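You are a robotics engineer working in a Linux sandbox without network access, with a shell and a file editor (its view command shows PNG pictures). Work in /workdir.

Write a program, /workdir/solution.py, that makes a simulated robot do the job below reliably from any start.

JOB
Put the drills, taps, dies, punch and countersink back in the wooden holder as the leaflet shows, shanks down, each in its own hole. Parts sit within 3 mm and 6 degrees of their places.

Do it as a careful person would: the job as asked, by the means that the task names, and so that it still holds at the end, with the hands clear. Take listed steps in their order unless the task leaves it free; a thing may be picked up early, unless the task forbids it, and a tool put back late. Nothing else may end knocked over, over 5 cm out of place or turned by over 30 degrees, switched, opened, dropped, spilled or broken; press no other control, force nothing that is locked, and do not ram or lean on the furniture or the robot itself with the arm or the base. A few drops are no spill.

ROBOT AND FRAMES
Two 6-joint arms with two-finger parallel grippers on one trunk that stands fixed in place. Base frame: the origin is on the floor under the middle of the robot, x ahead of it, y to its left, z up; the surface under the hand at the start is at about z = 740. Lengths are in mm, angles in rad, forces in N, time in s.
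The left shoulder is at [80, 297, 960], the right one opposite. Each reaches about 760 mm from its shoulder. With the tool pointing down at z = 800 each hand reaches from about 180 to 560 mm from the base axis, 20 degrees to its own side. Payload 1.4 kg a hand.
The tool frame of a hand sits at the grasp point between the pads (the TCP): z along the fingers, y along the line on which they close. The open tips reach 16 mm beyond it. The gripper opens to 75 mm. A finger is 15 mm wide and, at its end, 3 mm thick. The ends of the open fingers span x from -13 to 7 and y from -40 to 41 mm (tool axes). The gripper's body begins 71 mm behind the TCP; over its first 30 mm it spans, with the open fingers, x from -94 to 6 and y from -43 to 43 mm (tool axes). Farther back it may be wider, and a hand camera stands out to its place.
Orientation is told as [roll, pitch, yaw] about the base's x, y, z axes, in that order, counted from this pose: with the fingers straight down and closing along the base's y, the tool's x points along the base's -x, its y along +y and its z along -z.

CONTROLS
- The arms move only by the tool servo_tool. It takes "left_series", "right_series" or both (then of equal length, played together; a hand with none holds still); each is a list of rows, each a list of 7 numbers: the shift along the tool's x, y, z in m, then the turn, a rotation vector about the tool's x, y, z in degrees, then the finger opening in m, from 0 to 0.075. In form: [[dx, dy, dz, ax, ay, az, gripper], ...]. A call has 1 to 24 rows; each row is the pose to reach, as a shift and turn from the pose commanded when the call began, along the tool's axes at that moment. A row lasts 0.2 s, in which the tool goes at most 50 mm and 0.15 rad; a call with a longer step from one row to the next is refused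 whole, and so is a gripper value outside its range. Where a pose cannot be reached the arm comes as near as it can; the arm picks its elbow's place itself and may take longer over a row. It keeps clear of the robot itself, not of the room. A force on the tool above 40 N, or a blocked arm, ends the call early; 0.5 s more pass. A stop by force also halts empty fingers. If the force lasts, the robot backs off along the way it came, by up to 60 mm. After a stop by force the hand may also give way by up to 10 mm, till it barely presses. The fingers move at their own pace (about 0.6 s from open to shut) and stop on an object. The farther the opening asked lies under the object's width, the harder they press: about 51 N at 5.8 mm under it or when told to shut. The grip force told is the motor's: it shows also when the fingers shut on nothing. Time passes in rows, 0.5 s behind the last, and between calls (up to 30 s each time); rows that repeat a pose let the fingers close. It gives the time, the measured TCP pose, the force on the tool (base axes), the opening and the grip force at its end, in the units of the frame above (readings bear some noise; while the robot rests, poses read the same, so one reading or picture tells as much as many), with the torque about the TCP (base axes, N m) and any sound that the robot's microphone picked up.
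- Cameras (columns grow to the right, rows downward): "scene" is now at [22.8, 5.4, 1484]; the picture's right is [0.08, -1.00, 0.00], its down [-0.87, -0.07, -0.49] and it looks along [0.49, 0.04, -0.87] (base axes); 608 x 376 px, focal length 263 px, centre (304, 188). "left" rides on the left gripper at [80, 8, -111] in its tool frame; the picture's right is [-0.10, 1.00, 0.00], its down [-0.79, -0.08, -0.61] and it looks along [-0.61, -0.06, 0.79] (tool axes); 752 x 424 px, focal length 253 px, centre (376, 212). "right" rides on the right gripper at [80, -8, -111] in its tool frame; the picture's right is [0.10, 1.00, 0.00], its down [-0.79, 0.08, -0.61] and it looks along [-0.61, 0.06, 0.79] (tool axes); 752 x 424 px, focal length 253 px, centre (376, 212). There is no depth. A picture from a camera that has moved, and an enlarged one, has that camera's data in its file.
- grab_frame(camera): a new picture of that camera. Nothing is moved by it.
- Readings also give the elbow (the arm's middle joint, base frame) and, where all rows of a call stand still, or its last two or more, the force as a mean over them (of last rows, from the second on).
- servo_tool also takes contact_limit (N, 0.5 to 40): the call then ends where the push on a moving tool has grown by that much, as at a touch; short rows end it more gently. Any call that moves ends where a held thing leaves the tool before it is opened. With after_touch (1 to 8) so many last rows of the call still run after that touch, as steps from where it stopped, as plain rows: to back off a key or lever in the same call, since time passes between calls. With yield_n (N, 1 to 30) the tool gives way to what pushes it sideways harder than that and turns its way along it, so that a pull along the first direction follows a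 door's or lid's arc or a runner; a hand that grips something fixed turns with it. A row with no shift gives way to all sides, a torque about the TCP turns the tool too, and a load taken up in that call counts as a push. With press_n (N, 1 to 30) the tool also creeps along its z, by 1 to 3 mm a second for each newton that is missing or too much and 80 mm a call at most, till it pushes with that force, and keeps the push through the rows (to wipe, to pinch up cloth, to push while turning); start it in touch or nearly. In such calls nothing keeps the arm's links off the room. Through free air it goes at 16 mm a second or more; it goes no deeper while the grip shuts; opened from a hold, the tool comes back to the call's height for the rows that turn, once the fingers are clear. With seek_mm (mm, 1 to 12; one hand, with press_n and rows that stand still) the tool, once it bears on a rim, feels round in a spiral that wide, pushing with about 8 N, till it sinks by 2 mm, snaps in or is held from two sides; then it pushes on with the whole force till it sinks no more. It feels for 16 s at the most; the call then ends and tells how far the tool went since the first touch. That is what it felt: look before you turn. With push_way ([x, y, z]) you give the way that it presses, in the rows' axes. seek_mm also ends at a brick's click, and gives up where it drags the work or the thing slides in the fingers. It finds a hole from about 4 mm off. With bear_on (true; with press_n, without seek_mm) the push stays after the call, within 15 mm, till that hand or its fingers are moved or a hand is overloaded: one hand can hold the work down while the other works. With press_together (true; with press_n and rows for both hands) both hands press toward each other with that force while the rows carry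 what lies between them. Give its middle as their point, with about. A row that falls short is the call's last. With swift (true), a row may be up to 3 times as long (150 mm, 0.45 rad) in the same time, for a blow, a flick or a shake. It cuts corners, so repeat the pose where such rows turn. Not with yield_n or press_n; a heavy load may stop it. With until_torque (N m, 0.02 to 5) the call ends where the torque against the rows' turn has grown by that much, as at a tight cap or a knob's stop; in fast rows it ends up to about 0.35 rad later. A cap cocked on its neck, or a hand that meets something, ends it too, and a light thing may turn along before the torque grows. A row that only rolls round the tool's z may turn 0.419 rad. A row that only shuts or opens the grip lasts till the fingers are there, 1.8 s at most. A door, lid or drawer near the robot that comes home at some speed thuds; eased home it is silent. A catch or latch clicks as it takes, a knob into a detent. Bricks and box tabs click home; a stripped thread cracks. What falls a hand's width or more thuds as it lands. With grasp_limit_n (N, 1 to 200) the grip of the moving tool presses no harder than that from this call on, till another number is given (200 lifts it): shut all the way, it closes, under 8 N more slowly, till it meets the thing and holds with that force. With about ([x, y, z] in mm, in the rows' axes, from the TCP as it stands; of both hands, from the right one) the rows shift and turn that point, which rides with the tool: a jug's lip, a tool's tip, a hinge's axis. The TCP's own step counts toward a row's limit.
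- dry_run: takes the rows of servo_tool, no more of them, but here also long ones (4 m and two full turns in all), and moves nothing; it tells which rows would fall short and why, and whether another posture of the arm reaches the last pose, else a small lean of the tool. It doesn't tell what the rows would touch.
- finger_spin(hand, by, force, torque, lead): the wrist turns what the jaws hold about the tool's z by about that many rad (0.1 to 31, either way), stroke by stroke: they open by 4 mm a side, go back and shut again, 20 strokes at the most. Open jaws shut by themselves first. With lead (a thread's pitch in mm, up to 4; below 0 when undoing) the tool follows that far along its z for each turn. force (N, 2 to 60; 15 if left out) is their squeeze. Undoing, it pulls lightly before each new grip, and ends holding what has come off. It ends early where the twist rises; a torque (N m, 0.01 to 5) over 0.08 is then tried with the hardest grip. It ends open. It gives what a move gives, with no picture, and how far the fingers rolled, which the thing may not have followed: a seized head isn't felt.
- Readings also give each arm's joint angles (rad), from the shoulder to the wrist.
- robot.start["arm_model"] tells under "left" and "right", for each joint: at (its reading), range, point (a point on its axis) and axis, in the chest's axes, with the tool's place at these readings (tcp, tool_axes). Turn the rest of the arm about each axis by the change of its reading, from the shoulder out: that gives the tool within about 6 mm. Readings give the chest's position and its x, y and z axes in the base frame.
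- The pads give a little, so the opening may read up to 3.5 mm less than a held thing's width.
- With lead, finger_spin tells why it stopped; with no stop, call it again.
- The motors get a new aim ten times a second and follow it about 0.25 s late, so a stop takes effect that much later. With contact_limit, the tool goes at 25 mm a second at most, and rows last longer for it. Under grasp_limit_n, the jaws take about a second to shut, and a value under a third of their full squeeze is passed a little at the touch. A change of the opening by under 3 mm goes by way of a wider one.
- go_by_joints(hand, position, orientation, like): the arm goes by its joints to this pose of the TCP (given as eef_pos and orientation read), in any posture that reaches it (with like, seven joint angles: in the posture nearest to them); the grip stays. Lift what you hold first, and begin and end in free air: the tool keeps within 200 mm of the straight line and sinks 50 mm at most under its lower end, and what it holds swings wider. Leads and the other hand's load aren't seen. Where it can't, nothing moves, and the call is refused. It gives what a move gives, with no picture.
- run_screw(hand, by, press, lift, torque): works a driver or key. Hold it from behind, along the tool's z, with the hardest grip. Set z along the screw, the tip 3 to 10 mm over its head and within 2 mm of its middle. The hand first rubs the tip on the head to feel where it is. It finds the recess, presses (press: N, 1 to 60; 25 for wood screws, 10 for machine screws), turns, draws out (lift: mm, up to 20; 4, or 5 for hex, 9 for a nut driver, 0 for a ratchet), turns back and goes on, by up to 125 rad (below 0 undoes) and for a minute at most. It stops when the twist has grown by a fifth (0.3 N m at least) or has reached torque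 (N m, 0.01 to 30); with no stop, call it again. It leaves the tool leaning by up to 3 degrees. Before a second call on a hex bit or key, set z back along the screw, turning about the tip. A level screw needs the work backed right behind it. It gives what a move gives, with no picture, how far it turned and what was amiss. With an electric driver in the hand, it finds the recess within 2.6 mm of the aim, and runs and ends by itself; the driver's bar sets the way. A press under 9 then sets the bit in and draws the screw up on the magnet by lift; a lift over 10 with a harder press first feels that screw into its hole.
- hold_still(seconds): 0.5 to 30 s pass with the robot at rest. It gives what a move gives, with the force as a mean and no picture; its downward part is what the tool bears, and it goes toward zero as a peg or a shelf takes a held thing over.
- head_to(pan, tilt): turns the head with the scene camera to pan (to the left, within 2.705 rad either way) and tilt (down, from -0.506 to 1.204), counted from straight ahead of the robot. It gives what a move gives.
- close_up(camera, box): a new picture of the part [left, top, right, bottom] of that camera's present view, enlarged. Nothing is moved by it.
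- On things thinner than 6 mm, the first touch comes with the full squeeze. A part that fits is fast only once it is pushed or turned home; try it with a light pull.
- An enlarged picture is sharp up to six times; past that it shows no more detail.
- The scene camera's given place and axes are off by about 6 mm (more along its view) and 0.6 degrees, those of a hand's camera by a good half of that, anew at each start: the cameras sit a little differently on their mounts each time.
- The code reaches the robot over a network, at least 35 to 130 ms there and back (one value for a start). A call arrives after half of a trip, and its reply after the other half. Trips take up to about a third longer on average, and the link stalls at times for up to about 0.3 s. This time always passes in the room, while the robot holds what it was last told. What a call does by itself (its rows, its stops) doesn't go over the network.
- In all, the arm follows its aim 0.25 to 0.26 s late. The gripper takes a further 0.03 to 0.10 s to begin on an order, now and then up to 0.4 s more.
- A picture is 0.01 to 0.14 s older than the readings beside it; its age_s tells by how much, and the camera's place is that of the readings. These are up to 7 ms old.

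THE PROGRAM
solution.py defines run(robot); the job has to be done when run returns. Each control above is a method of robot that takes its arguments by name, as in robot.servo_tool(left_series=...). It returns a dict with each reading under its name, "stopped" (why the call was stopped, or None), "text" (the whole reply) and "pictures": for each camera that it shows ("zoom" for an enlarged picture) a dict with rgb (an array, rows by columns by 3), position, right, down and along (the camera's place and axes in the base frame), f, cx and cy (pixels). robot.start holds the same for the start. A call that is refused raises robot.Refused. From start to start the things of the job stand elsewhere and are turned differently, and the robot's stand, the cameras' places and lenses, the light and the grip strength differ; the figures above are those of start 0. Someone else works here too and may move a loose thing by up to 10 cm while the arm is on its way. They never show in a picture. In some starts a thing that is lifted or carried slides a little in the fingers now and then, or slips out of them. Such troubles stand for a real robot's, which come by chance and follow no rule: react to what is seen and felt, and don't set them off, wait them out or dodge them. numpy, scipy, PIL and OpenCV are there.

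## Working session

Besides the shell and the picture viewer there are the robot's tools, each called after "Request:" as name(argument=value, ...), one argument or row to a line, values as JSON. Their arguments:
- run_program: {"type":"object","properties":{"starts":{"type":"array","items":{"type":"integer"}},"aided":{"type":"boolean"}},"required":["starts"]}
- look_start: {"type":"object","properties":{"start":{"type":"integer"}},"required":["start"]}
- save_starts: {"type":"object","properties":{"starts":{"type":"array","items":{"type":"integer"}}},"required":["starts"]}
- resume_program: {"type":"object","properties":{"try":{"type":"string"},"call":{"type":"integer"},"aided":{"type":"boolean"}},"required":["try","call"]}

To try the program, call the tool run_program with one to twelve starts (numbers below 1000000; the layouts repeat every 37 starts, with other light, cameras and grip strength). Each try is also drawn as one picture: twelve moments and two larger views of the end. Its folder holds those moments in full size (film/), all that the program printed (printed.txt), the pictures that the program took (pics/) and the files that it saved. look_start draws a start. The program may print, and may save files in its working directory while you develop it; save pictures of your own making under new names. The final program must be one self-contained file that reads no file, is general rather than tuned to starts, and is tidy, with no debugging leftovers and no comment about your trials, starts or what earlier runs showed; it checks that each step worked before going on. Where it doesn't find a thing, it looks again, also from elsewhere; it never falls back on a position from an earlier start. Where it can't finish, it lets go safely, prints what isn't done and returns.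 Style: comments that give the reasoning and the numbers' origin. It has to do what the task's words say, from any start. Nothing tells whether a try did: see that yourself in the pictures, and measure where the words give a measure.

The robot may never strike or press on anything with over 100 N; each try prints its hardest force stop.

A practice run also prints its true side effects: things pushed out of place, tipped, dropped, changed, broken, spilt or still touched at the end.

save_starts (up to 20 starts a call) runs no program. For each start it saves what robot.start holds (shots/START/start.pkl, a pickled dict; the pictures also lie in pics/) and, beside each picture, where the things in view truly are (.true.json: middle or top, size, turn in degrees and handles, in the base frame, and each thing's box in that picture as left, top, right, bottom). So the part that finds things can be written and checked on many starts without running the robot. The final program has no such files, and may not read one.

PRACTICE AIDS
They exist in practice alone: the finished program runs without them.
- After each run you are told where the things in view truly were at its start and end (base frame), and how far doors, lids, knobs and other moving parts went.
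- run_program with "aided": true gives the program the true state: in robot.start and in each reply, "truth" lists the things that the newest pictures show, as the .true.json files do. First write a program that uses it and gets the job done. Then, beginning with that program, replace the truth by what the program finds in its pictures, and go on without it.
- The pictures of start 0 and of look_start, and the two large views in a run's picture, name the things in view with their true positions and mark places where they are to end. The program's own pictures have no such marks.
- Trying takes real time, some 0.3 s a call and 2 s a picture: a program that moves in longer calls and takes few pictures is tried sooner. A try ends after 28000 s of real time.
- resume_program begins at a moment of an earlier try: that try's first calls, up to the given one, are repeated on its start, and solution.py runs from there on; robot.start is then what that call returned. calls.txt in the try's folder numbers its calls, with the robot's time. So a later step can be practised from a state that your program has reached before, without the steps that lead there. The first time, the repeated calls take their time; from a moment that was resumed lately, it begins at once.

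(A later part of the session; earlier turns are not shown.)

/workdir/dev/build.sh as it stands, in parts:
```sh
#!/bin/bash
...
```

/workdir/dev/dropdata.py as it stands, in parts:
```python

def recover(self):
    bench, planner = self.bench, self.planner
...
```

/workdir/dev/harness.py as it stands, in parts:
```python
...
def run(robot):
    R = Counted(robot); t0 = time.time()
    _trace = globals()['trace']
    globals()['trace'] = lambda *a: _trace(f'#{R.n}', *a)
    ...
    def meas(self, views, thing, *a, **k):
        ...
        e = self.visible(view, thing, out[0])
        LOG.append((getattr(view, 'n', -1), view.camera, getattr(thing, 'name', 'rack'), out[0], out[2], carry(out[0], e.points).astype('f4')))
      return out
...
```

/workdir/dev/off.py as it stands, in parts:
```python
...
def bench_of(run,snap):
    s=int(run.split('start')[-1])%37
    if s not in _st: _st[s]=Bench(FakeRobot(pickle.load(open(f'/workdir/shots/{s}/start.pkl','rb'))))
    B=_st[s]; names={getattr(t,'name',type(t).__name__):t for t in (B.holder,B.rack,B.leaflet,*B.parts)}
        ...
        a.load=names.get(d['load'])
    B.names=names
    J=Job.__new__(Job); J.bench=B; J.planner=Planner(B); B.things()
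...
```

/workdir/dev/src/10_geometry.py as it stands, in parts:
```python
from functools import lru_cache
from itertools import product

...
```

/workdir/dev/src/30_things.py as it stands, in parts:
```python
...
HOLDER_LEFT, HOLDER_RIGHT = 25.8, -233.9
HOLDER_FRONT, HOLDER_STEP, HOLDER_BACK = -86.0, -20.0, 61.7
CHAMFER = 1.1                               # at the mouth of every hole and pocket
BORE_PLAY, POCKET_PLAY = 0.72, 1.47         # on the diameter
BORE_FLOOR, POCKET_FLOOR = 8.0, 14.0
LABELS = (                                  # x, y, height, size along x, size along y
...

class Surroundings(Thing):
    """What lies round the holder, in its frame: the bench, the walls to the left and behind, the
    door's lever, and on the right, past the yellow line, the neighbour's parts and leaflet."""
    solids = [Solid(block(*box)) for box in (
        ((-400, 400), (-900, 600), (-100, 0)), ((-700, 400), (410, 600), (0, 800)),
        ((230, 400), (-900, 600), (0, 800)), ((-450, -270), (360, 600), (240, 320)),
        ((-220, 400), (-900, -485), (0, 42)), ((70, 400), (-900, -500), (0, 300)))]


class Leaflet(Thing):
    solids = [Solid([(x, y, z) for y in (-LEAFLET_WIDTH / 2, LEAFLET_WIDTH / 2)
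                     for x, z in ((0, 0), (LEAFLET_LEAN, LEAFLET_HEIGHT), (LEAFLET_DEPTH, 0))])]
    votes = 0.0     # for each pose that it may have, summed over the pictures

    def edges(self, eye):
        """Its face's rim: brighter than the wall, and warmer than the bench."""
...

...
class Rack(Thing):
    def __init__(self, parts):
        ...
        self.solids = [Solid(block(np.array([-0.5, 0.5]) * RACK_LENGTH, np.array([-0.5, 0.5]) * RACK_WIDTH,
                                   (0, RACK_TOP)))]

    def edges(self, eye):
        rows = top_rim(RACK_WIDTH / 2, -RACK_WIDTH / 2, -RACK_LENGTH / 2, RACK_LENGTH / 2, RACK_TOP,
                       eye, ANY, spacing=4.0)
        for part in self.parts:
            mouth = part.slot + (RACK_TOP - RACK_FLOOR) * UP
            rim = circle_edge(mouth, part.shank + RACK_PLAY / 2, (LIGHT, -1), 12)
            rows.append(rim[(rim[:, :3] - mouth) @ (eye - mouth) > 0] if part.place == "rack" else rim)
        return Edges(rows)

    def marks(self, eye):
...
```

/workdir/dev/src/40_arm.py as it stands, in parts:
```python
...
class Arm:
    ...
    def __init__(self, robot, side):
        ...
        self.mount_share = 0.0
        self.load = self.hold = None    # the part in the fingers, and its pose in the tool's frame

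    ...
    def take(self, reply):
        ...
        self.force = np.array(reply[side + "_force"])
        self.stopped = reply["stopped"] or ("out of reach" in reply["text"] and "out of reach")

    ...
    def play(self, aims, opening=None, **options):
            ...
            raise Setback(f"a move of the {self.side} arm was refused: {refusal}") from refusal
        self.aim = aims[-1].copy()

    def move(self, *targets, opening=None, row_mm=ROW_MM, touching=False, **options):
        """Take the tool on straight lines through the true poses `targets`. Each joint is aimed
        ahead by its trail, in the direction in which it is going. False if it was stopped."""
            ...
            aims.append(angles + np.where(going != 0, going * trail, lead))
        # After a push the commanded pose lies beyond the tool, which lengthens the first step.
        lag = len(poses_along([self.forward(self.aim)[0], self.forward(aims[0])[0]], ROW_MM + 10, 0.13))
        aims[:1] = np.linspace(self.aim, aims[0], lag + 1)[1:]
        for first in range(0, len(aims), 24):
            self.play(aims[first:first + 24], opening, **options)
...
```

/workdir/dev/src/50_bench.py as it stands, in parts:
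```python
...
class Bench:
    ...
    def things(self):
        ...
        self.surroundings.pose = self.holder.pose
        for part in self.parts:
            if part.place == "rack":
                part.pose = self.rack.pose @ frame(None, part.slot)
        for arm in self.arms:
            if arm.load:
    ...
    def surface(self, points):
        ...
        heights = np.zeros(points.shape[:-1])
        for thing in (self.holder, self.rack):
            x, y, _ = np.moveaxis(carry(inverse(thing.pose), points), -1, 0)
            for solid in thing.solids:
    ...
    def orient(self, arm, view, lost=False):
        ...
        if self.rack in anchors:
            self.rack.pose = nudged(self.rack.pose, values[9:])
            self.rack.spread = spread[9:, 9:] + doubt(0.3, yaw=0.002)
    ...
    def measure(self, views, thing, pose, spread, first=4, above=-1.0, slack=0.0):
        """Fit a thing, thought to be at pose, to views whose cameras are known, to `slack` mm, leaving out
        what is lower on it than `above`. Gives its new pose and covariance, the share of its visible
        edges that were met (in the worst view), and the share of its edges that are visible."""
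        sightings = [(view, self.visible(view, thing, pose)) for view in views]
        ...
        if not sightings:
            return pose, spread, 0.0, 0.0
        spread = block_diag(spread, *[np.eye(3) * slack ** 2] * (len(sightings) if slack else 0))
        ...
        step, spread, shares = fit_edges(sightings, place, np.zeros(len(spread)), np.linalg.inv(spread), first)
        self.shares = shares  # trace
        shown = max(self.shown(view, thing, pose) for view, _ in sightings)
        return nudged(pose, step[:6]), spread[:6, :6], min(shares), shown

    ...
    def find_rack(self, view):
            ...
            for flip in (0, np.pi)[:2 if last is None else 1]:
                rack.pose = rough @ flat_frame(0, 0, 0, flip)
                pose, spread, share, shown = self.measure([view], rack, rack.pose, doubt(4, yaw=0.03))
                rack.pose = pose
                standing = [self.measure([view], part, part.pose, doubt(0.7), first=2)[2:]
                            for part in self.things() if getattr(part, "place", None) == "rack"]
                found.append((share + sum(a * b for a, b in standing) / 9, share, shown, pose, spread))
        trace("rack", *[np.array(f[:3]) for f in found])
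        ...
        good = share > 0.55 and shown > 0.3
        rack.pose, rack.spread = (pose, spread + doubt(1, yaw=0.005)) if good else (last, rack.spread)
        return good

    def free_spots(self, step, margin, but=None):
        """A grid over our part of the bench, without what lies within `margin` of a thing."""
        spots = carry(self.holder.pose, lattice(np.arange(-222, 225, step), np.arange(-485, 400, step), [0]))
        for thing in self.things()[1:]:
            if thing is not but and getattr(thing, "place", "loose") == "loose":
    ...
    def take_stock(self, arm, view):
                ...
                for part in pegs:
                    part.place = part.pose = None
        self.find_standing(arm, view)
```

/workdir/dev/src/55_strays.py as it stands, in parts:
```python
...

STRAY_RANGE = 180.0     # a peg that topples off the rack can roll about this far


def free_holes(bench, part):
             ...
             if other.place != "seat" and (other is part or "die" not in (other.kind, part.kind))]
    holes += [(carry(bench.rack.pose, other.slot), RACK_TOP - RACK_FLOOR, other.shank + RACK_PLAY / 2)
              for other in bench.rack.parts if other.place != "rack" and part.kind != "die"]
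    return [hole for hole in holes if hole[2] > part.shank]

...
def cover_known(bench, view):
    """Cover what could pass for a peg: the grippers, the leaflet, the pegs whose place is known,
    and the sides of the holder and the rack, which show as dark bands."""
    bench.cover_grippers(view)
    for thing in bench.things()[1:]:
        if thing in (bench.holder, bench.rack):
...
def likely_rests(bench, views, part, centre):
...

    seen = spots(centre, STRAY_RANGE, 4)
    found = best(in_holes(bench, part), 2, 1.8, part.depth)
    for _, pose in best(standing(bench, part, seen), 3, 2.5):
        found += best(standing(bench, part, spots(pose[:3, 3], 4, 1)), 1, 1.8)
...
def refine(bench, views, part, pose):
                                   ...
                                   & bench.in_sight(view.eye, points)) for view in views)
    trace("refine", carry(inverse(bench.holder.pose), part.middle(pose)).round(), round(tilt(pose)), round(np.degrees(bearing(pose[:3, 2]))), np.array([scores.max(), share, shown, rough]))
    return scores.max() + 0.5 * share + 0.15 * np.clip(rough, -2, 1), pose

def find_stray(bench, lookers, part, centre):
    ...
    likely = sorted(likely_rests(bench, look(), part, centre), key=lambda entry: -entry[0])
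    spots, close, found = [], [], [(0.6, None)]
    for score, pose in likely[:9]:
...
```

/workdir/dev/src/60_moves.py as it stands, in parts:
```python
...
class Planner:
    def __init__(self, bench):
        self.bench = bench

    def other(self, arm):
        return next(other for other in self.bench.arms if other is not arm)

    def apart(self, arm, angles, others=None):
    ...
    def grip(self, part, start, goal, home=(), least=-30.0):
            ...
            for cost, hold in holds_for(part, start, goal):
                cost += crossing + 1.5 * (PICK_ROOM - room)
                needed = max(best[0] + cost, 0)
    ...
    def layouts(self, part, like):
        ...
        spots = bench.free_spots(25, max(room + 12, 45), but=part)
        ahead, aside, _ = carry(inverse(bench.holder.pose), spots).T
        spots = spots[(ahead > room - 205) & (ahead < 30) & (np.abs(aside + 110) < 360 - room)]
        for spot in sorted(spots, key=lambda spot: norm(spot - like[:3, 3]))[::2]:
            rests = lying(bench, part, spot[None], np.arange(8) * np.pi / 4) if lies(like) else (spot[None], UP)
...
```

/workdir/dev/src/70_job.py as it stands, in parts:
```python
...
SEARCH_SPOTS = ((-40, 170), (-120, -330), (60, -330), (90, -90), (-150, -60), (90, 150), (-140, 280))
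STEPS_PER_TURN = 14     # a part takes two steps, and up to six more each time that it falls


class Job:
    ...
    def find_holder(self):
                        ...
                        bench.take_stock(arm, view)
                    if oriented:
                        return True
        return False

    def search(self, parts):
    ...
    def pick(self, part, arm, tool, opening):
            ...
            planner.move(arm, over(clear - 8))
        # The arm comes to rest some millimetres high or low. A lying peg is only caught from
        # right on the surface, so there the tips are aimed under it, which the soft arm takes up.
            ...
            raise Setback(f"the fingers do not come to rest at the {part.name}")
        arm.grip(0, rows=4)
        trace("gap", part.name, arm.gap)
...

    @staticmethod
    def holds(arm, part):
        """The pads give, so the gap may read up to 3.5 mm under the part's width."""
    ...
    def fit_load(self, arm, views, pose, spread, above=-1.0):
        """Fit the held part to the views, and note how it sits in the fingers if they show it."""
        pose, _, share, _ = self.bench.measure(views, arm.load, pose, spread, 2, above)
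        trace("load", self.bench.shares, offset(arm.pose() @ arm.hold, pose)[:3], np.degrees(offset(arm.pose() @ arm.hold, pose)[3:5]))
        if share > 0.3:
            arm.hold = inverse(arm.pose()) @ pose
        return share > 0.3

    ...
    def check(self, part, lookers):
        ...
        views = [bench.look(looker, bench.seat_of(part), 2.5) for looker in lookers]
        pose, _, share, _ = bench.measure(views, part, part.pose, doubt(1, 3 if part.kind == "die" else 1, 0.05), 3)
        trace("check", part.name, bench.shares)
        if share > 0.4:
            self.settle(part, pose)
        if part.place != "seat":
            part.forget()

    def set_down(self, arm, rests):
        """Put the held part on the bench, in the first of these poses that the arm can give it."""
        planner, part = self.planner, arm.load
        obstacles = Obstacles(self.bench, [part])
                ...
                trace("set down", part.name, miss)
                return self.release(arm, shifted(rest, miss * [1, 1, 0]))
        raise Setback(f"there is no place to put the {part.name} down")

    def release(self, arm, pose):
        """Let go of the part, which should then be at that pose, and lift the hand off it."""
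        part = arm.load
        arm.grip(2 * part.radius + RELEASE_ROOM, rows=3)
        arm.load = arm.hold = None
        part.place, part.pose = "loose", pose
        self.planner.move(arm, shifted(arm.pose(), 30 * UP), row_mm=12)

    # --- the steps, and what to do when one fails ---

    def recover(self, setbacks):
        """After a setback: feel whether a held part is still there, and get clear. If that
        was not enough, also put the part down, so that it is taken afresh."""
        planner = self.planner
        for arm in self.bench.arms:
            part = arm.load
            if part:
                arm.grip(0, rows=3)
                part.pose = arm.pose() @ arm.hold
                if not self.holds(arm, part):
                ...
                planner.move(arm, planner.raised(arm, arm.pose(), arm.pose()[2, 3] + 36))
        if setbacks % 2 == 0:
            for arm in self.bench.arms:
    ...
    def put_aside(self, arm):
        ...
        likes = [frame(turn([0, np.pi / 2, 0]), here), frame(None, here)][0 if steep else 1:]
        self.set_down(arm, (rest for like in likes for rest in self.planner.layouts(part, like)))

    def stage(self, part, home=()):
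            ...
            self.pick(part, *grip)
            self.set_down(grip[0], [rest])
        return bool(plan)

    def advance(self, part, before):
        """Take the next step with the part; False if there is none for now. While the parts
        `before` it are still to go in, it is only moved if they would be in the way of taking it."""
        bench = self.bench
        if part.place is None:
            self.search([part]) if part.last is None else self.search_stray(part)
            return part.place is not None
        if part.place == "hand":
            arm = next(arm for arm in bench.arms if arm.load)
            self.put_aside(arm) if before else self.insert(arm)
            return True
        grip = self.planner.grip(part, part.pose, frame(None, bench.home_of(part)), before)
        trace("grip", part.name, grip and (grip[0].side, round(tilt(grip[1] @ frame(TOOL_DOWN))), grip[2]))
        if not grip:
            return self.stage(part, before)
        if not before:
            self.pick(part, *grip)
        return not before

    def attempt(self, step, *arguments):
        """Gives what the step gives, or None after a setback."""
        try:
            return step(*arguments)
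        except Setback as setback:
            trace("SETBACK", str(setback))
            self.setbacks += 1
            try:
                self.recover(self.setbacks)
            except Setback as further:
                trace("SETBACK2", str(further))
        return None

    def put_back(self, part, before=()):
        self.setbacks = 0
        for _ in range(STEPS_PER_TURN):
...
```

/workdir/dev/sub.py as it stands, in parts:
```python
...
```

View /workdir/dev/m.png

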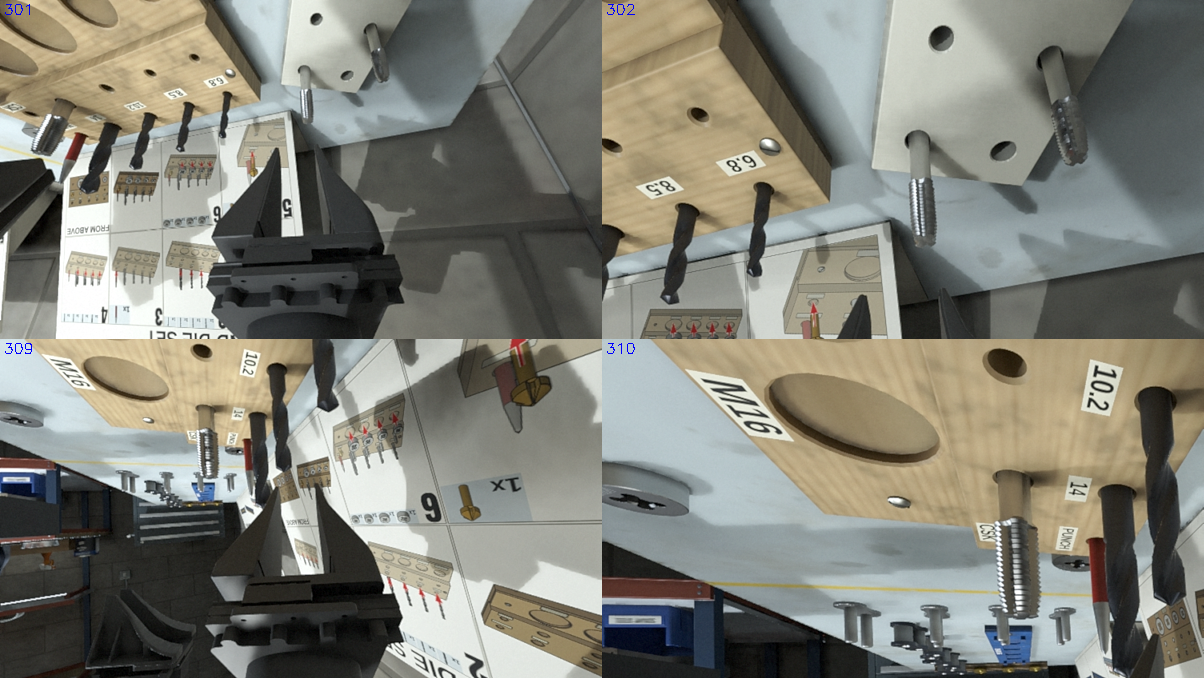

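```bash
cd /workdir/dev; export OMP_NUM_THREADS=1; cp -r src /tmp/src_ctx6a; python3 - <<'E'
from sub import *
# rack keeps its pegs' poses up to date
sub('30_things.py',('''                                   (0, RACK_TOP)))]

    def edges(self, eye):
        rows = top_rim(RACK''','''                                   (0, RACK_TOP)))]

    def put(self, pose):
        """Note its pose, and with it that of the parts in it."""
        self.pose = pose
        for part in self.parts:
            if part.place == "rack":
                part.pose = None if pose is None else pose @ frame(None, part.slot)

    def edges(self, eye):
        rows = top_rim(RACK'''),
('''HOLDER_FRONT, HOLDER_STEP, HOLDER_BACK = -86.0, -20.0, 61.7
''','''HOLDER_FRONT, HOLDER_STEP, HOLDER_BACK = -86.0, -20.0, 61.7
BENCH_FRONT, BENCH_BACK, BENCH_LEFT = -233.0, 230.0, 270.0
BENCH_RIGHT = -485.0                        # beyond it lie the neighbour's things
'''))
between('30_things.py','class Surroundings','class Leaflet','''class Surroundings(Thing):
    """What lies round the holder, in its frame: the bench, the wall with the door's frame to the
    left, the wall behind, and on the right the neighbour's parts and leaflet."""
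    solids = [Solid(block(*box)) for box in (
        ((-400, 400), (-900, 600), (-100, 0)), ((-700, 400), (330, 600), (0, 800)),
        ((BENCH_BACK, 400), (-900, 600), (0, 800)), ((BENCH_FRONT, 400), (-900, BENCH_RIGHT), (0, 42)),
        ((70, 400), (-900, -500), (0, 300)))]

    def on_bench(self, points, margin):
        """Which points are over our part of the bench, by that margin."""
        x, y, _ = carry(inverse(self.pose), points).T
        return np.min([x - BENCH_FRONT, BENCH_BACK - x, y - BENCH_RIGHT, BENCH_LEFT - y], axis=0) > margin


''')
sub('50_bench.py',('''        for part in self.parts:
            if part.place == "rack":
                part.pose = self.rack.pose @ frame(None, part.slot)
''',''),
('self.rack.pose = nudged(self.rack.pose, values[9:])','self.rack.put(nudged(self.rack.pose, values[9:]))'),
('rack.pose = rough @ flat_frame(0, 0, 0, flip)','rack.put(rough @ flat_frame(0, 0, 0, flip))'),
('''                rack.pose = pose
''','''                rack.put(pose)
'''),
('''                            for part in self.things() if getattr(part, "place", None) == "rack"]''','''                            for part in rack.parts if part.place == "rack"]'''),
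('''        rack.pose, rack.spread = (pose, spread + doubt(1, yaw=0.005)) if good else (last, rack.spread)
''','''        rack.put(pose if good else last)
        if good:
            rack.spread = spread + doubt(1, yaw=0.005)
'''),
('''        spots = carry(self.holder.pose, lattice(np.arange(-222, 225, step), np.arange(-485, 400, step), [0]))
''','''        spots = lattice(np.arange(BENCH_FRONT + 5, BENCH_BACK, step), np.arange(BENCH_RIGHT, BENCH_LEFT, step), [0])
        spots = carry(self.holder.pose, spots)
'''),
('''                    part.place = part.pose = None
''','''                    part.place = None
'''))
sub('60_moves.py',('''        ahead, aside, _ = carry(inverse(bench.holder.pose), spots).T
        spots = spots[(ahead > room - 205) & (ahead < 30) & (np.abs(aside + 110) < 360 - room)]
''','''        in_front = carry(inverse(bench.holder.pose), spots)[:, 0] < 30
        spots = spots[in_front & bench.surroundings.on_bench(spots, room + 28)]
'''),
('''        self.bench = bench

    def other''','''        self.bench = bench
        # After a setback the costs of the grips are shuffled by so much, so that others get a turn.
        self.whim, self.chance = 0.0, np.random.default_rng(0)

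    def other'''),
("cost += crossing + 1.5 * (PICK_ROOM - room)","cost += crossing + 1.5 * (PICK_ROOM - room) + self.whim * self.chance.random()"))
# rows
sub('40_arm.py',('''        # After a push the commanded pose lies beyond the tool, which lengthens the first step.
        lag = len(poses_along([self.forward(self.aim)[0], self.forward(aims[0])[0]], ROW_MM + 10, 0.13))
        aims[:1] = np.linspace(self.aim, aims[0], lag + 1)[1:]
''','''        # A step is longer where a joint turns back, or where the command lay beyond what it pushed.
        aims = [between for last, aim in zip([self.aim, *aims], aims) for between in np.linspace(
            last, aim, 1 + len(poses_along([self.forward(last)[0], self.forward(aim)[0]], 42, 0.13)))[1:]]
'''),
('''        self.load = self.hold = None    #''','''        self.bumps = 0                  # how often it has been stopped by force
        self.load = self.hold = None    #'''),
('''        self.aim = aims[-1].copy()

''','''        self.aim = aims[-1].copy()
        self.bumps += any(word in (self.stopped or "") for word in ("force", "block"))

'''),
('''        self.stopped = reply["stopped"] or ("out of reach" in reply["text"] and "out of reach")''',
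 '''        self.stopped = reply["stopped"] or ("out of reach" if "out of reach" in reply["text"] else None)'''))
# strays
sub('55_strays.py',('''    and the sides of the holder and the rack, which show as dark bands."""
    bench.cover_grippers(view)
''','''    and the bench's edges and the sides of the holder and the rack, which show as dark bands."""
    bench.cover_grippers(view)
    for x, y in product(np.arange(BENCH_FRONT, BENCH_BACK, 50), np.arange(BENCH_LEFT, BENCH_RIGHT, -50)):
        if y == BENCH_LEFT:
            view.cover(carry(bench.holder.pose, block((x, x + 50), (y - 4, y + 6), (0,)).reshape(-1, 3)))
        if x == BENCH_FRONT:
            view.cover(carry(bench.holder.pose, block((x - 6, x + 4), (y - 50, y), (-30, 0)).reshape(-1, 3)))
'''),
('''    seen = spots(centre, STRAY_RANGE, 4)
''','''    seen = spots(centre, STRAY_RANGE, 4)
    seen = seen[bench.surroundings.on_bench(seen, 3)]
'''),
('''    return scores.max() + 0.5 * share + 0.15 * np.clip(rough, -2, 1), pose''',
'''    # A leaning pose can cover a lying peg in one view, and is the rarer of the two.
    leaning = 15 < tilt(pose) < 78 or tilt(pose) > 102
    return scores.max() + 0.5 * share + 0.15 * np.clip(rough, -2, 1) - 0.15 * leaning, pose'''),
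("[(0.6, None)]","[(STRAY_SCORE, None)]"),
('''STRAY_RANGE = 180.0     # a peg that topples off the rack can roll about this far
''','''STRAY_RANGE = 180.0     # a peg that topples off the rack can roll about this far
STRAY_SCORE = 0.75      # shadows and edges reach about 0.65 in refine(), the part itself 0.8 to 1.7
'''))
# job
between('70_job.py',"        # The arm comes to rest some millimetres high or low.","        arm.grip(0, rows=4)",'''        if flat:
            # A lying peg is only caught from right on the surface. The arm comes to rest some
            # millimetres high or low, so the tips are aimed under it, which the soft arm takes up.
            planner.move(arm, over(12), over(-6), row_mm=8, touching=True)
            bench.look(arm)
            trace("pick miss", offset(arm.pose(), over(0))[:3])
        else:
            self.close_in(arm, part, over)
''')
sub('70_job.py',('''    @staticmethod
    def holds(arm, part):''','''    def close_in(self, arm, part, over):
        """Lower the open fingers round an upright part, again and again till they rest right.
        over(lift) gives the tool's pose at that height over the grip."""
        # Ahead, sideways and in height. Sideways the jaws draw a part to them if it stands free.
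        allowed = np.array((1.5, 3.0, 0.2 * part.length) if part.kind == "die" else (2.0, 2.0, 4.0))
        for attempt in range(5):
            self.planner.move(arm, over(12), over(0), row_mm=12)
            self.sight(arm, part, 1.2)
            miss, jaws = offset(arm.pose(), over(0))[:3], arm.pose()[:3, 1]
            trace("pick miss", miss)
            if np.all(np.abs([miss @ np.cross(jaws, UP), miss @ jaws, miss[2]]) < allowed * (1 + attempt / 5)):
                return
        raise Setback(f"the fingers do not come to rest at the {part.name}")

    @staticmethod
    def holds(arm, part):'''),
('''        """Put the held part on the bench, in the first of these poses that the arm can give it."""''',
'''        """Put the held part on the bench, in the first of these poses that the arm can give it.
        Gives whether there was one."""'''),
('''                return self.release(arm, shifted(rest, miss * [1, 1, 0]))
        raise Setback(f"there is no place to put the {part.name} down")
''','''                self.release(arm, shifted(rest, miss * [1, 1, 0]))
                return True
        return False

    def let_go(self, arm):
        """The last resort: lower the part as it is held, on a free spot if the arm gets there, till
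        it or the hand touches, and open."""
        part, pose = arm.load, arm.pose()
        skin = carry(pose, np.vstack([carry(arm.hold, part.skin), gripper_skin(round(arm.gap))]))
        lowest = np.r_[pose[:2, 3], skin[:, 2].min()]
        for rest in islice(self.planner.layouts(part, frame(None, lowest)), 8):
            if self.planner.try_travel(arm, shifted(pose, rest[:3, 3] + 25 * UP - lowest)):
                break
        lowest += (arm.pose() - pose)[:3, 3]
        drop = lowest[2] - self.bench.surface(lowest[None])[0]
        arm.move(shifted(arm.pose(), -drop * UP), row_mm=5, touching=True, contact_limit=15)
        try:
            self.release(arm, arm.pose() @ arm.hold)
        finally:
            if not arm.load:
                part.forget()
'''),
('''        self.set_down(arm, (rest for like in likes for rest in self.planner.layouts(part, like)))
''','''        if not self.set_down(arm, (rest for like in likes for rest in self.planner.layouts(part, like))):
            self.let_go(arm)
'''),
('''            self.set_down(grip[0], [rest])
''','''            if not self.set_down(grip[0], [rest]):
                self.put_aside(grip[0])
'''))
sub('10_geometry.py',("from itertools import product","from itertools import islice, product"))
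E
sed -n '/def recover/,$p' src/70_job.py | head -5; cat t13.py
```

```text
    def recover(self, setbacks):
        """After a setback: feel whether a held part is still there, and get clear. If that
        was not enough, also put the part down, so that it is taken afresh."""
        planner = self.planner
        for arm in self.bench.arms:
# kinematic dry test of the job logic (no vision, perfect arms); t13.py [-d] LAYOUTS  (-d: random drops)
from t10 import *
import traceback,random
class V0: anchors=[]
def fake(s):
    B=world(s); J=Job(B.robot); J.bench=B; J.planner=Planner(B); J.stats=dict(moves=0,solo=0,way=0,minapart=999)
    if 'leaflet' not in truth(s): B.leaflet.pose=B.holder.pose@frame(None,(100,-100,0))
    for a in B.arms:
        def move(*targets,opening=None,a=a,**k):
            J.stats['moves']+=1
            if opening is not None and not a.load: a.opening=a.gap=opening
            for p in poses_along([a.pose(),*targets],20):
                a.angles,room=a.angles_for(p,a.angles)
                if room<0: raise RuntimeError('unreachable')
                J.stats['minapart']=min(J.stats['minapart'],round(J.planner.apart(a,a.angles)))
            if k.get('touching') and targets[-1][2,3]<800: a.angles=a.angles_for(shifted(targets[-1],1.5*UP),a.angles)[0]
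            return True
        def grip(opening,a=a,**k):
            a.opening=opening; a.gap=opening or 2*J.cur.radius-1
        a.move,a.grip=move,grip
        a.move(frame(hand_axes(0,5),(290,230*np.sign(a.base[1]),970)),opening=60)
    J.stats['minapart']=999
    B.look=lambda *a,**k:V0; J.sight=lambda *a:None
    def gauge(arm,lookers): J.stats['solo']+=len(lookers)<2
    J.gauge=gauge; J.track=lambda a,l:(a.pose()@a.hold)[:3,3]
    def check(p,l): p.place='seat'
    J.check=check; J.search=lambda *a:None
    _pick=J.pick
    def pick(p,*a): J.cur=p; return _pick(p,*a)
    J.pick=pick
    mw=J.planner.make_way
    def make_way(*a): J.stats['way']+=1; return mw(*a)
    J.planner.make_way=make_way
    return J
if __name__=='__main__':
  for s in map(int,sys.argv[1:]):
    J=fake(s); t=time.time(); lib.TRACE.clear(); J.find_holder=lambda:True
    try: J.work()
    except Exception as e: print(traceback.format_exc()[-700:])
    print(s,*[f'{k} {v}' for k,v in J.stats.items()],round(time.time()-t),'left',[p.name for p in J.bench.parts if p.place not in('seat',None)],[l for l in lib.TRACE if 'SETB' in l or 'staging' in l][:5],flush=True)
```

```bash
cd /workdir/dev; export OMP_NUM_THREADS=1; python3 - <<'E'
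from sub import *
between('70_job.py',"    def advance(self, part, before):",None,'''    def advance(self, part, before):
        """Take the next step with the part; False if there is none for now. While the parts
        `before` it are still to go in, it is only moved if they would be in the way of taking it."""
        bench = self.bench
        if part.place is None:
            if part.last is None:
                self.search([part])
            else:
                self.search_stray(part)
            return part.place is not None
        if part.place == "hand":
            step = self.put_aside if before else self.insert
            step(next(arm for arm in bench.arms if arm.load))
            return True
        grip = self.planner.grip(part, part.pose, frame(None, bench.home_of(part)), before)
        trace("grip", part.name, grip and (grip[0].side, round(tilt(grip[1] @ frame(TOOL_DOWN))), grip[2]))
        if not grip:
            return self.stage(part, before)
        if not before:
            self.pick(part, *grip)
        return not before

    def attempt(self, step, *arguments):
        """Gives what the step gives, or None after a setback. A fit to a picture that shows
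        nothing of its thing may have no solution, which counts as one too."""
        try:
            return step(*arguments)
        except (Setback, ValueError) as setback:
            print(f"Setback: {setback}.") if 0 else trace("SETBACK", str(setback) if isinstance(setback, Setback) else __import__("traceback").format_exc())
            self.setbacks += 1
        with suppress(Setback):     # the next step begins from whatever state this leaves
            self.recover()
        return None

    def put_back(self, part, before=()):
        """Go on with the part till it is home, there is no way on, or an arm has bumped thrice."""
        arms, self.setbacks = self.bench.arms, 0
        allowed = sum(arm.bumps for arm in arms) + 3
        for _ in range(STEPS_PER_TURN):
            if part.place == "seat" or sum(arm.bumps for arm in arms) >= allowed:
                break
            self.planner.whim = 2.0 * min(self.setbacks, 4)
            outcome = self.attempt(self.advance, part, before)
            if outcome is False:
                break
            if outcome is None and part.place == "loose" and self.setbacks % 3 == 0:
                part.forget()       # perhaps it is not as it was seen
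        self.empty_hands()

    def empty_hands(self):
        for arm, step in product(self.bench.arms, (self.put_aside, self.let_go, self.let_go)):
            if arm.load:
                self.attempt(step, arm)

    def review(self):
        """Look once more at every part that has been put back: a later one may have upset it."""
        bench = self.bench
        lookers = self.watch(carry(bench.holder.pose, (TAP_ROW, COLUMNS[2], UPPER_TIER)))
        for part in bench.parts:
            if part.place == "seat" and lookers:
                self.check(part, lookers)
        return True

    def work(self):
        """Put the parts back in the leaflet's order. Those that stand free are first moved where
        the others would bar the way to them. What is left or found amiss gets another turn."""
        parts = self.bench.parts
        if not any(self.attempt(self.find_holder) for _ in range(2)):
            return
        self.attempt(self.search, parts)
        for index, part in enumerate(parts):
            if part.place == "loose":
                self.put_back(part, before=parts[:index])
        for _ in range(ROUNDS):
            for part in parts:
                self.put_back(part)
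            any(self.attempt(self.review) for _ in range(2))
            if all(part.place == "seat" for part in parts):
                break
        for arm in self.bench.arms:
            self.attempt(self.planner.make_way, arm)

    def report(self):
        states = {"rack": "is still in the rack", "loose": "is not in its place",
                  "hand": "could not be put down", None: "was not found"}
        left = [f"the {part.name} {states[part.place]}" for part in self.bench.parts if part.place != "seat"]
        if self.bench.holder.pose is None:
            print("Not done: the holder was not found, and nothing has been moved.")
        elif left:
            print("Not done: " + "; ".join(left) + ".")
        else:
            print("All the parts are in the holder.")


def run(robot):
    job = Job(robot)
    job.work()
    job.report()
''')
sub('70_job.py',("def recover(self, setbacks):","def recover(self):"),("if setbacks % 2 == 0:","if self.setbacks % 2 == 0:"),
("STEPS_PER_TURN = 14     # a part takes two steps, and up to six more each time that it falls\n","STEPS_PER_TURN = 20     # a part takes two steps, and up to six more each time that it falls\nROUNDS = 3\n"),
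('''                    if oriented:
                        return True
        return False''','''                    if oriented:
                        return True
            bench.holder.pose = None
        return False'''),
('''        pose, _, share, _ = bench.measure(views, part, part.pose, doubt(1, 3 if part.kind == "die" else 1, 0.05), 3)
        trace("check", part.name, bench.shares)
        if share > 0.4:
            self.settle(part, pose)
        if part.place != "seat":
            part.forget()''','''        pose, _, share, shown = bench.measure(views, part, part.pose, doubt(1, 3 if part.kind == "die" else 1, 0.05), 3)
        trace("check", part.name, bench.shares, shown)
        if max(bench.shares) > 0.4:
            self.settle(part, pose)
        if part.place != "seat" or max(bench.shares) <= 0.4:
            part.forget()'''))
sub('10_geometry.py',("from functools import lru_cache","from contextlib import suppress\nfrom functools import lru_cache"))
sub('50_bench.py',('''        for thing in (self.holder, self.rack):
            x, y, _''','''        for thing in (self.holder, self.rack)[:1 if self.rack.pose is None else 2]:
            x, y, _'''))
sub('55_strays.py',('''    holes += [(carry(bench.rack.pose, other.slot), RACK_TOP - RACK_FLOOR, other.shank + RACK_PLAY / 2)
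              for other in bench.rack.parts if other.place != "rack" and part.kind != "die"]
''','''    if part.kind != "die" and bench.rack.pose is not None:
        holes += [(carry(bench.rack.pose, other.slot), RACK_TOP - RACK_FLOOR, other.shank + RACK_PLAY / 2)
                  for other in bench.rack.parts if other.place != "rack"]
'''))
E
cat t10.py | head -40
```

```text
# offline planning over all layouts, from true positions
from t7 import *
H=json.load(open('holders2.json')); H['6']=[474,135,0]
PEG=dict(zip(['14 mm drill','10.2 mm drill'],['largest twist drill','large twist drill']))
def world(s):
    r=Fake(); r.start=pickle.load(open(f'/workdir/shots/{s}/start.pkl','rb')); B=Bench(r); T=truth(s)
    h=H[str(s)]; B.holder.pose=flat_frame(h[0],h[1],740,np.radians(h[2]))
    a,b=[np.array(T[n]['centre'][:2]) for n in PEG.values()]; R=flat_frame(0,0,740,bearing(b-a)); R[:2,3]=(a+b)/2-R[:2,:2]@(0,21); B.rack.pose=R
    L=T.get('leaflet'); 
    B.leaflet.pose=flat_frame(*L['centre'][:2],740,np.radians(L['yaw']+90))@frame(None,(-60.5,0,0)) if L else B.holder.pose@frame(None,(62,-100,0))
    for p in B.parts:
        if p.slot is not None: p.place='rack'
        elif NAMES[p.name] in T: p.place="loose"; p.pose=flat_frame(*T[NAMES[p.name]]['centre'][:2],740)
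    B.things(); return B
if __name__=='__main__':
  for s in map(int,sys.argv[1:]):
    B=world(s); P=Planner(B); t=time.time(); o=[]
    for p in B.parts:
        if p.place is None: o.append('?'); continue
        seat=B.seat_of(p)-p.depth*UP
        g=P.grip(p,p.pose[:3,3],seat); sc=float(lib.TRACE[-1].split(p.name)[1].split()[0])
        o.append(f"{g[0].side[0]}{np.degrees(np.arcsin(-g[1][0,2])):.0f}:{sc:.0f}" if g else 'NONE')
        p.place='seat'; p.pose=frame(None,seat)
    print(s,' '.join(o),round(time.time()-t),flush=True)
```

```bash
cd /workdir/dev; export OMP_NUM_THREADS=1; python3 - <<'E'
from sub import *
sub('50_bench.py',('''        """Fit a thing, thought to be at pose, to views whose cameras are known, to `slack` mm, leaving out
        what is lower on it than `above`. Gives its new pose and covariance, the share of its visible
        edges that were met (in the worst view), and the share of its edges that are visible."""''',
'''        """Fit a thing, thought to be at pose, to views whose cameras are known (to `slack` mm),
        leaving out what is lower on it than `above`. Gives its new pose and covariance, the share of
        its visible edges that were met in each view of it, and the share that is visible at best."""'''),
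("return pose, spread, 0.0, 0.0","return pose, spread, [0.0], 0.0"),
("        self.shares = shares  # trace\n",""),
("spread[:6, :6], min(shares), shown","spread[:6, :6], shares, shown"),
("pose, spread, share, shown = self.measure([view], rack","pose, spread, (share,), shown = self.measure([view], rack"),
("sum(a * b for a, b in standing) / 9","sum(met[0] * seen for met, seen in standing) / 9"))
sub('55_strays.py',("pose, _, share, shown = bench.measure","pose, _, shares, shown = bench.measure"),("scores.max(), share, shown","scores.max(), min(shares), shown"),("0.5 * share +","0.5 * min(shares) +"))
sub('70_job.py',('''        pose, _, share, _ = self.bench.measure(views, arm.load, pose, spread, 2, above)
        trace("load", self.bench.shares,''','''        pose, _, shares, _ = self.bench.measure(views, arm.load, pose, spread, 2, above)
        trace("load", shares,'''),
('''        if share > 0.3:
            arm.hold = inverse(arm.pose()) @ pose
        return share > 0.3''','''        if min(shares) > 0.3:
            arm.hold = inverse(arm.pose()) @ pose
        return min(shares) > 0.3'''),
('''        pose, _, share, shown = bench.measure(views, part, part.pose, doubt(1, 3 if part.kind == "die" else 1, 0.05), 3)
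        trace("check", part.name, bench.shares, shown)
        if max(bench.shares) > 0.4:
            self.settle(part, pose)
        if part.place != "seat" or max(bench.shares) <= 0.4:
            part.forget()''','''        spread = doubt(1, 3 if part.kind == "die" else 1, 0.05)
        pose, _, shares, shown = bench.measure(views, part, part.pose, spread, 3)
        trace("check", part.name, shares, shown)
        if shown < 0.15 and part.place == "seat":
            return      # these views cannot tell, and an earlier one could
        self.settle(part, pose)
        if part.place != "seat" or np.mean(shares) < 0.4:
            part.forget()'''))
sub('./t10.py',("if p.slot is not None: p.place","if p.racked: p.place"),("    B.things(); return B","    B.rack.put(R); B.things(); return B"))
sub('./t13.py',("J.check=check;","J.check=check; J.review=lambda:True;"))
sub('./off.py',("B.names=names","B.names=names; B.rack.put(B.rack.pose)"))
E
./build.sh; (python3 t13.py 0 2 4 6 8 10 12 14 16 18 20 22 24 26 28 30 32 34 36 > /tmp/a & python3 t13.py 1 3 5 7 9 11 13 15 17 19 21 23 25 27 29 31 33 35 > /tmp/b; wait); cat /tmp/a /tmp/b | sort -n | cut -c1-220
```

```text
0 moves 185 solo 1 way 9 minapart 13 21 left [] []
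1 moves 183 solo 0 way 7 minapart 30 18 left [] []
2 moves 169 solo 0 way 7 minapart 33 32 left ['countersink'] ['staging countersink None', 'staging countersink None', 'staging countersink None', 'staging countersink None']
3 moves 177 solo 0 way 7 minapart 47 15 left [] []
4 moves 181 solo 0 way 8 minapart 23 21 left [] []
5 moves 178 solo 0 way 5 minapart 16 19 left [] []
6 moves 179 solo 0 way 5 minapart 16 19 left [] []
7 moves 184 solo 0 way 7 minapart 20 17 left [] []
8 moves 178 solo 0 way 8 minapart 34 17 left [] []
9 moves 175 solo 0 way 6 minapart 27 17 left [] []
10 moves 183 solo 0 way 6 minapart 28 19 left [] ['staging countersink [22 -335 27]']
11 moves 176 solo 0 way 7 minapart 26 16 left [] []
12 moves 179 solo 0 way 8 minapart 39 21 left [] []
13 moves 181 solo 1 way 7 minapart 15 22 left [] []
14 moves 180 solo 0 way 7 minapart 20 17 left [] []
15 moves 181 solo 0 way 6 minapart 14 19 left [] []
16 moves 179 solo 0 way 7 minapart 27 22 left [] []
17 moves 183 solo 0 way 7 minapart 25 21 left [] []
18 moves 179 solo 0 way 7 minapart 28 18 left [] []
19 moves 176 solo 0 way 6 minapart 26 17 left [] []
20 moves 179 solo 0 way 8 minapart 22 15 left [] []
21 moves 176 solo 0 way 8 minapart 36 20 left [] []
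22 moves 179 solo 0 way 7 minapart 32 18 left [] []
23 moves 182 solo 0 way 7 minapart 28 16 left [] []
24 moves 180 solo 0 way 7 minapart 30 14 left [] []
25 moves 183 solo 0 way 8 minapart 39 20 left [] []
26 moves 178 solo 0 way 8 minapart 29 19 left [] []
27 moves 164 solo 0 way 6 minapart 36 28 left ['countersink'] ['staging countersink None', 'staging countersink None', 'staging countersink None', 'staging countersink None']
28 moves 181 solo 0 way 5 minapart 20 20 left [] []
29 moves 177 solo 0 way 7 minapart 26 18 left [] []
30 moves 174 solo 0 way 7 minapart 27 15 left [] []
31 moves 180 solo 0 way 7 minapart 34 18 left [] []
32 moves 179 solo 0 way 7 minapart 29 18 left [] []
33 moves 180 solo 0 way 7 minapart 28 15 left [] []
34 moves 179 solo 0 way 8 minapart 38 17 left [] []
35 moves 180 solo 0 way 8 minapart 36 19 left [] []
36 moves 179 solo 0 way 7 minapart 16 16 left [] []
```

```bash
cd /workdir/dev; export OMP_NUM_THREADS=1; cat > t35.py <<'E'
from t13 import *
for s in range(37):
    B=world(s); Hi=inverse(B.holder.pose); p=next(p for p in B.parts if p.kind=='countersink')
    if p.pose is None: print(s,'csk not in truth', [q.name for q in B.parts if q.pose is None]); continue
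    c=carry(Hi,p.pose[:3,3])
    if c[0]>20 and -260<c[1]<60: print(s,'csk',c.round(),'leaflet',carry(Hi,B.leaflet.pose[:3,3]).round(),round(np.degrees(bearing((Hi@B.leaflet.pose)[:3,0]))),'leaflet' in truth(s),B.holder.pose[:2,3])
    for q in B.parts:
        if q.kind=='die' and (q.pose is None or (lambda c:c[0]>40 and -280<c[1]<60)(carry(Hi,q.pose[:3,3]))): print(s,q.name,q.pose is not None and carry(Hi,q.pose[:3,3]).round())
E
python3 t35.py
```

```text
2 csk [ 66. -81.   0.] leaflet [ 107. -144.    0.] -1 True [365.   415.86]
5 csk [80.  9.  0.] leaflet [  62. -100.    0.] 0 False [447.13 193.94]
10 csk [  84. -131.    0.] leaflet [  62. -100.    0.] 0 False [544.81  84.1 ]
12 M8 die [  51. -265.    0.]
15 csk [ 79. -88.   0.] leaflet [  62. -100.    0.] 0 False [494.56 171.29]
16 csk [ 76. -79.   0.] leaflet [  62. -100.    0.] 0 False [397.67 189.28]
16 M8 die [  54. -260.    0.]
27 csk [140.  50.   0.] leaflet [  62. -100.    0.] 0 False [496.28 105.75]
35 csk [73. 55.  0.] leaflet [ 130. -123.    0.] 0 True [493.72  78.53]
```

```bash
cd /workdir/dev; python3 - <<'E'
from sub import *
sub('./harness.py',("    R = Counted(robot); t0 = time.time()\n","    R = Counted(robot); t0 = time.time(); pickle.dump(dict(robot.start), open('start.pkl', 'wb'))\n"),
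("out[0], out[2], carry","out[0], min(out[2]), carry"))
sub('./off.py',("""    s=int(run.split('start')[-1])%37
    if s not in _st: _st[s]=Bench(FakeRobot(pickle.load(open(f'/workdir/shots/{s}/start.pkl','rb'))))""",
"""    s=run+'/start.pkl' if glob.glob(run+'/start.pkl') else f"/workdir/shots/{int(run.split('start')[-1])%37}/start.pkl"
    if s not in _st: _st[s]=Bench(FakeRobot(pickle.load(open(s,'rb'))))"""))
E
./build.sh dev/harness.py
```

```text
(no output)
```

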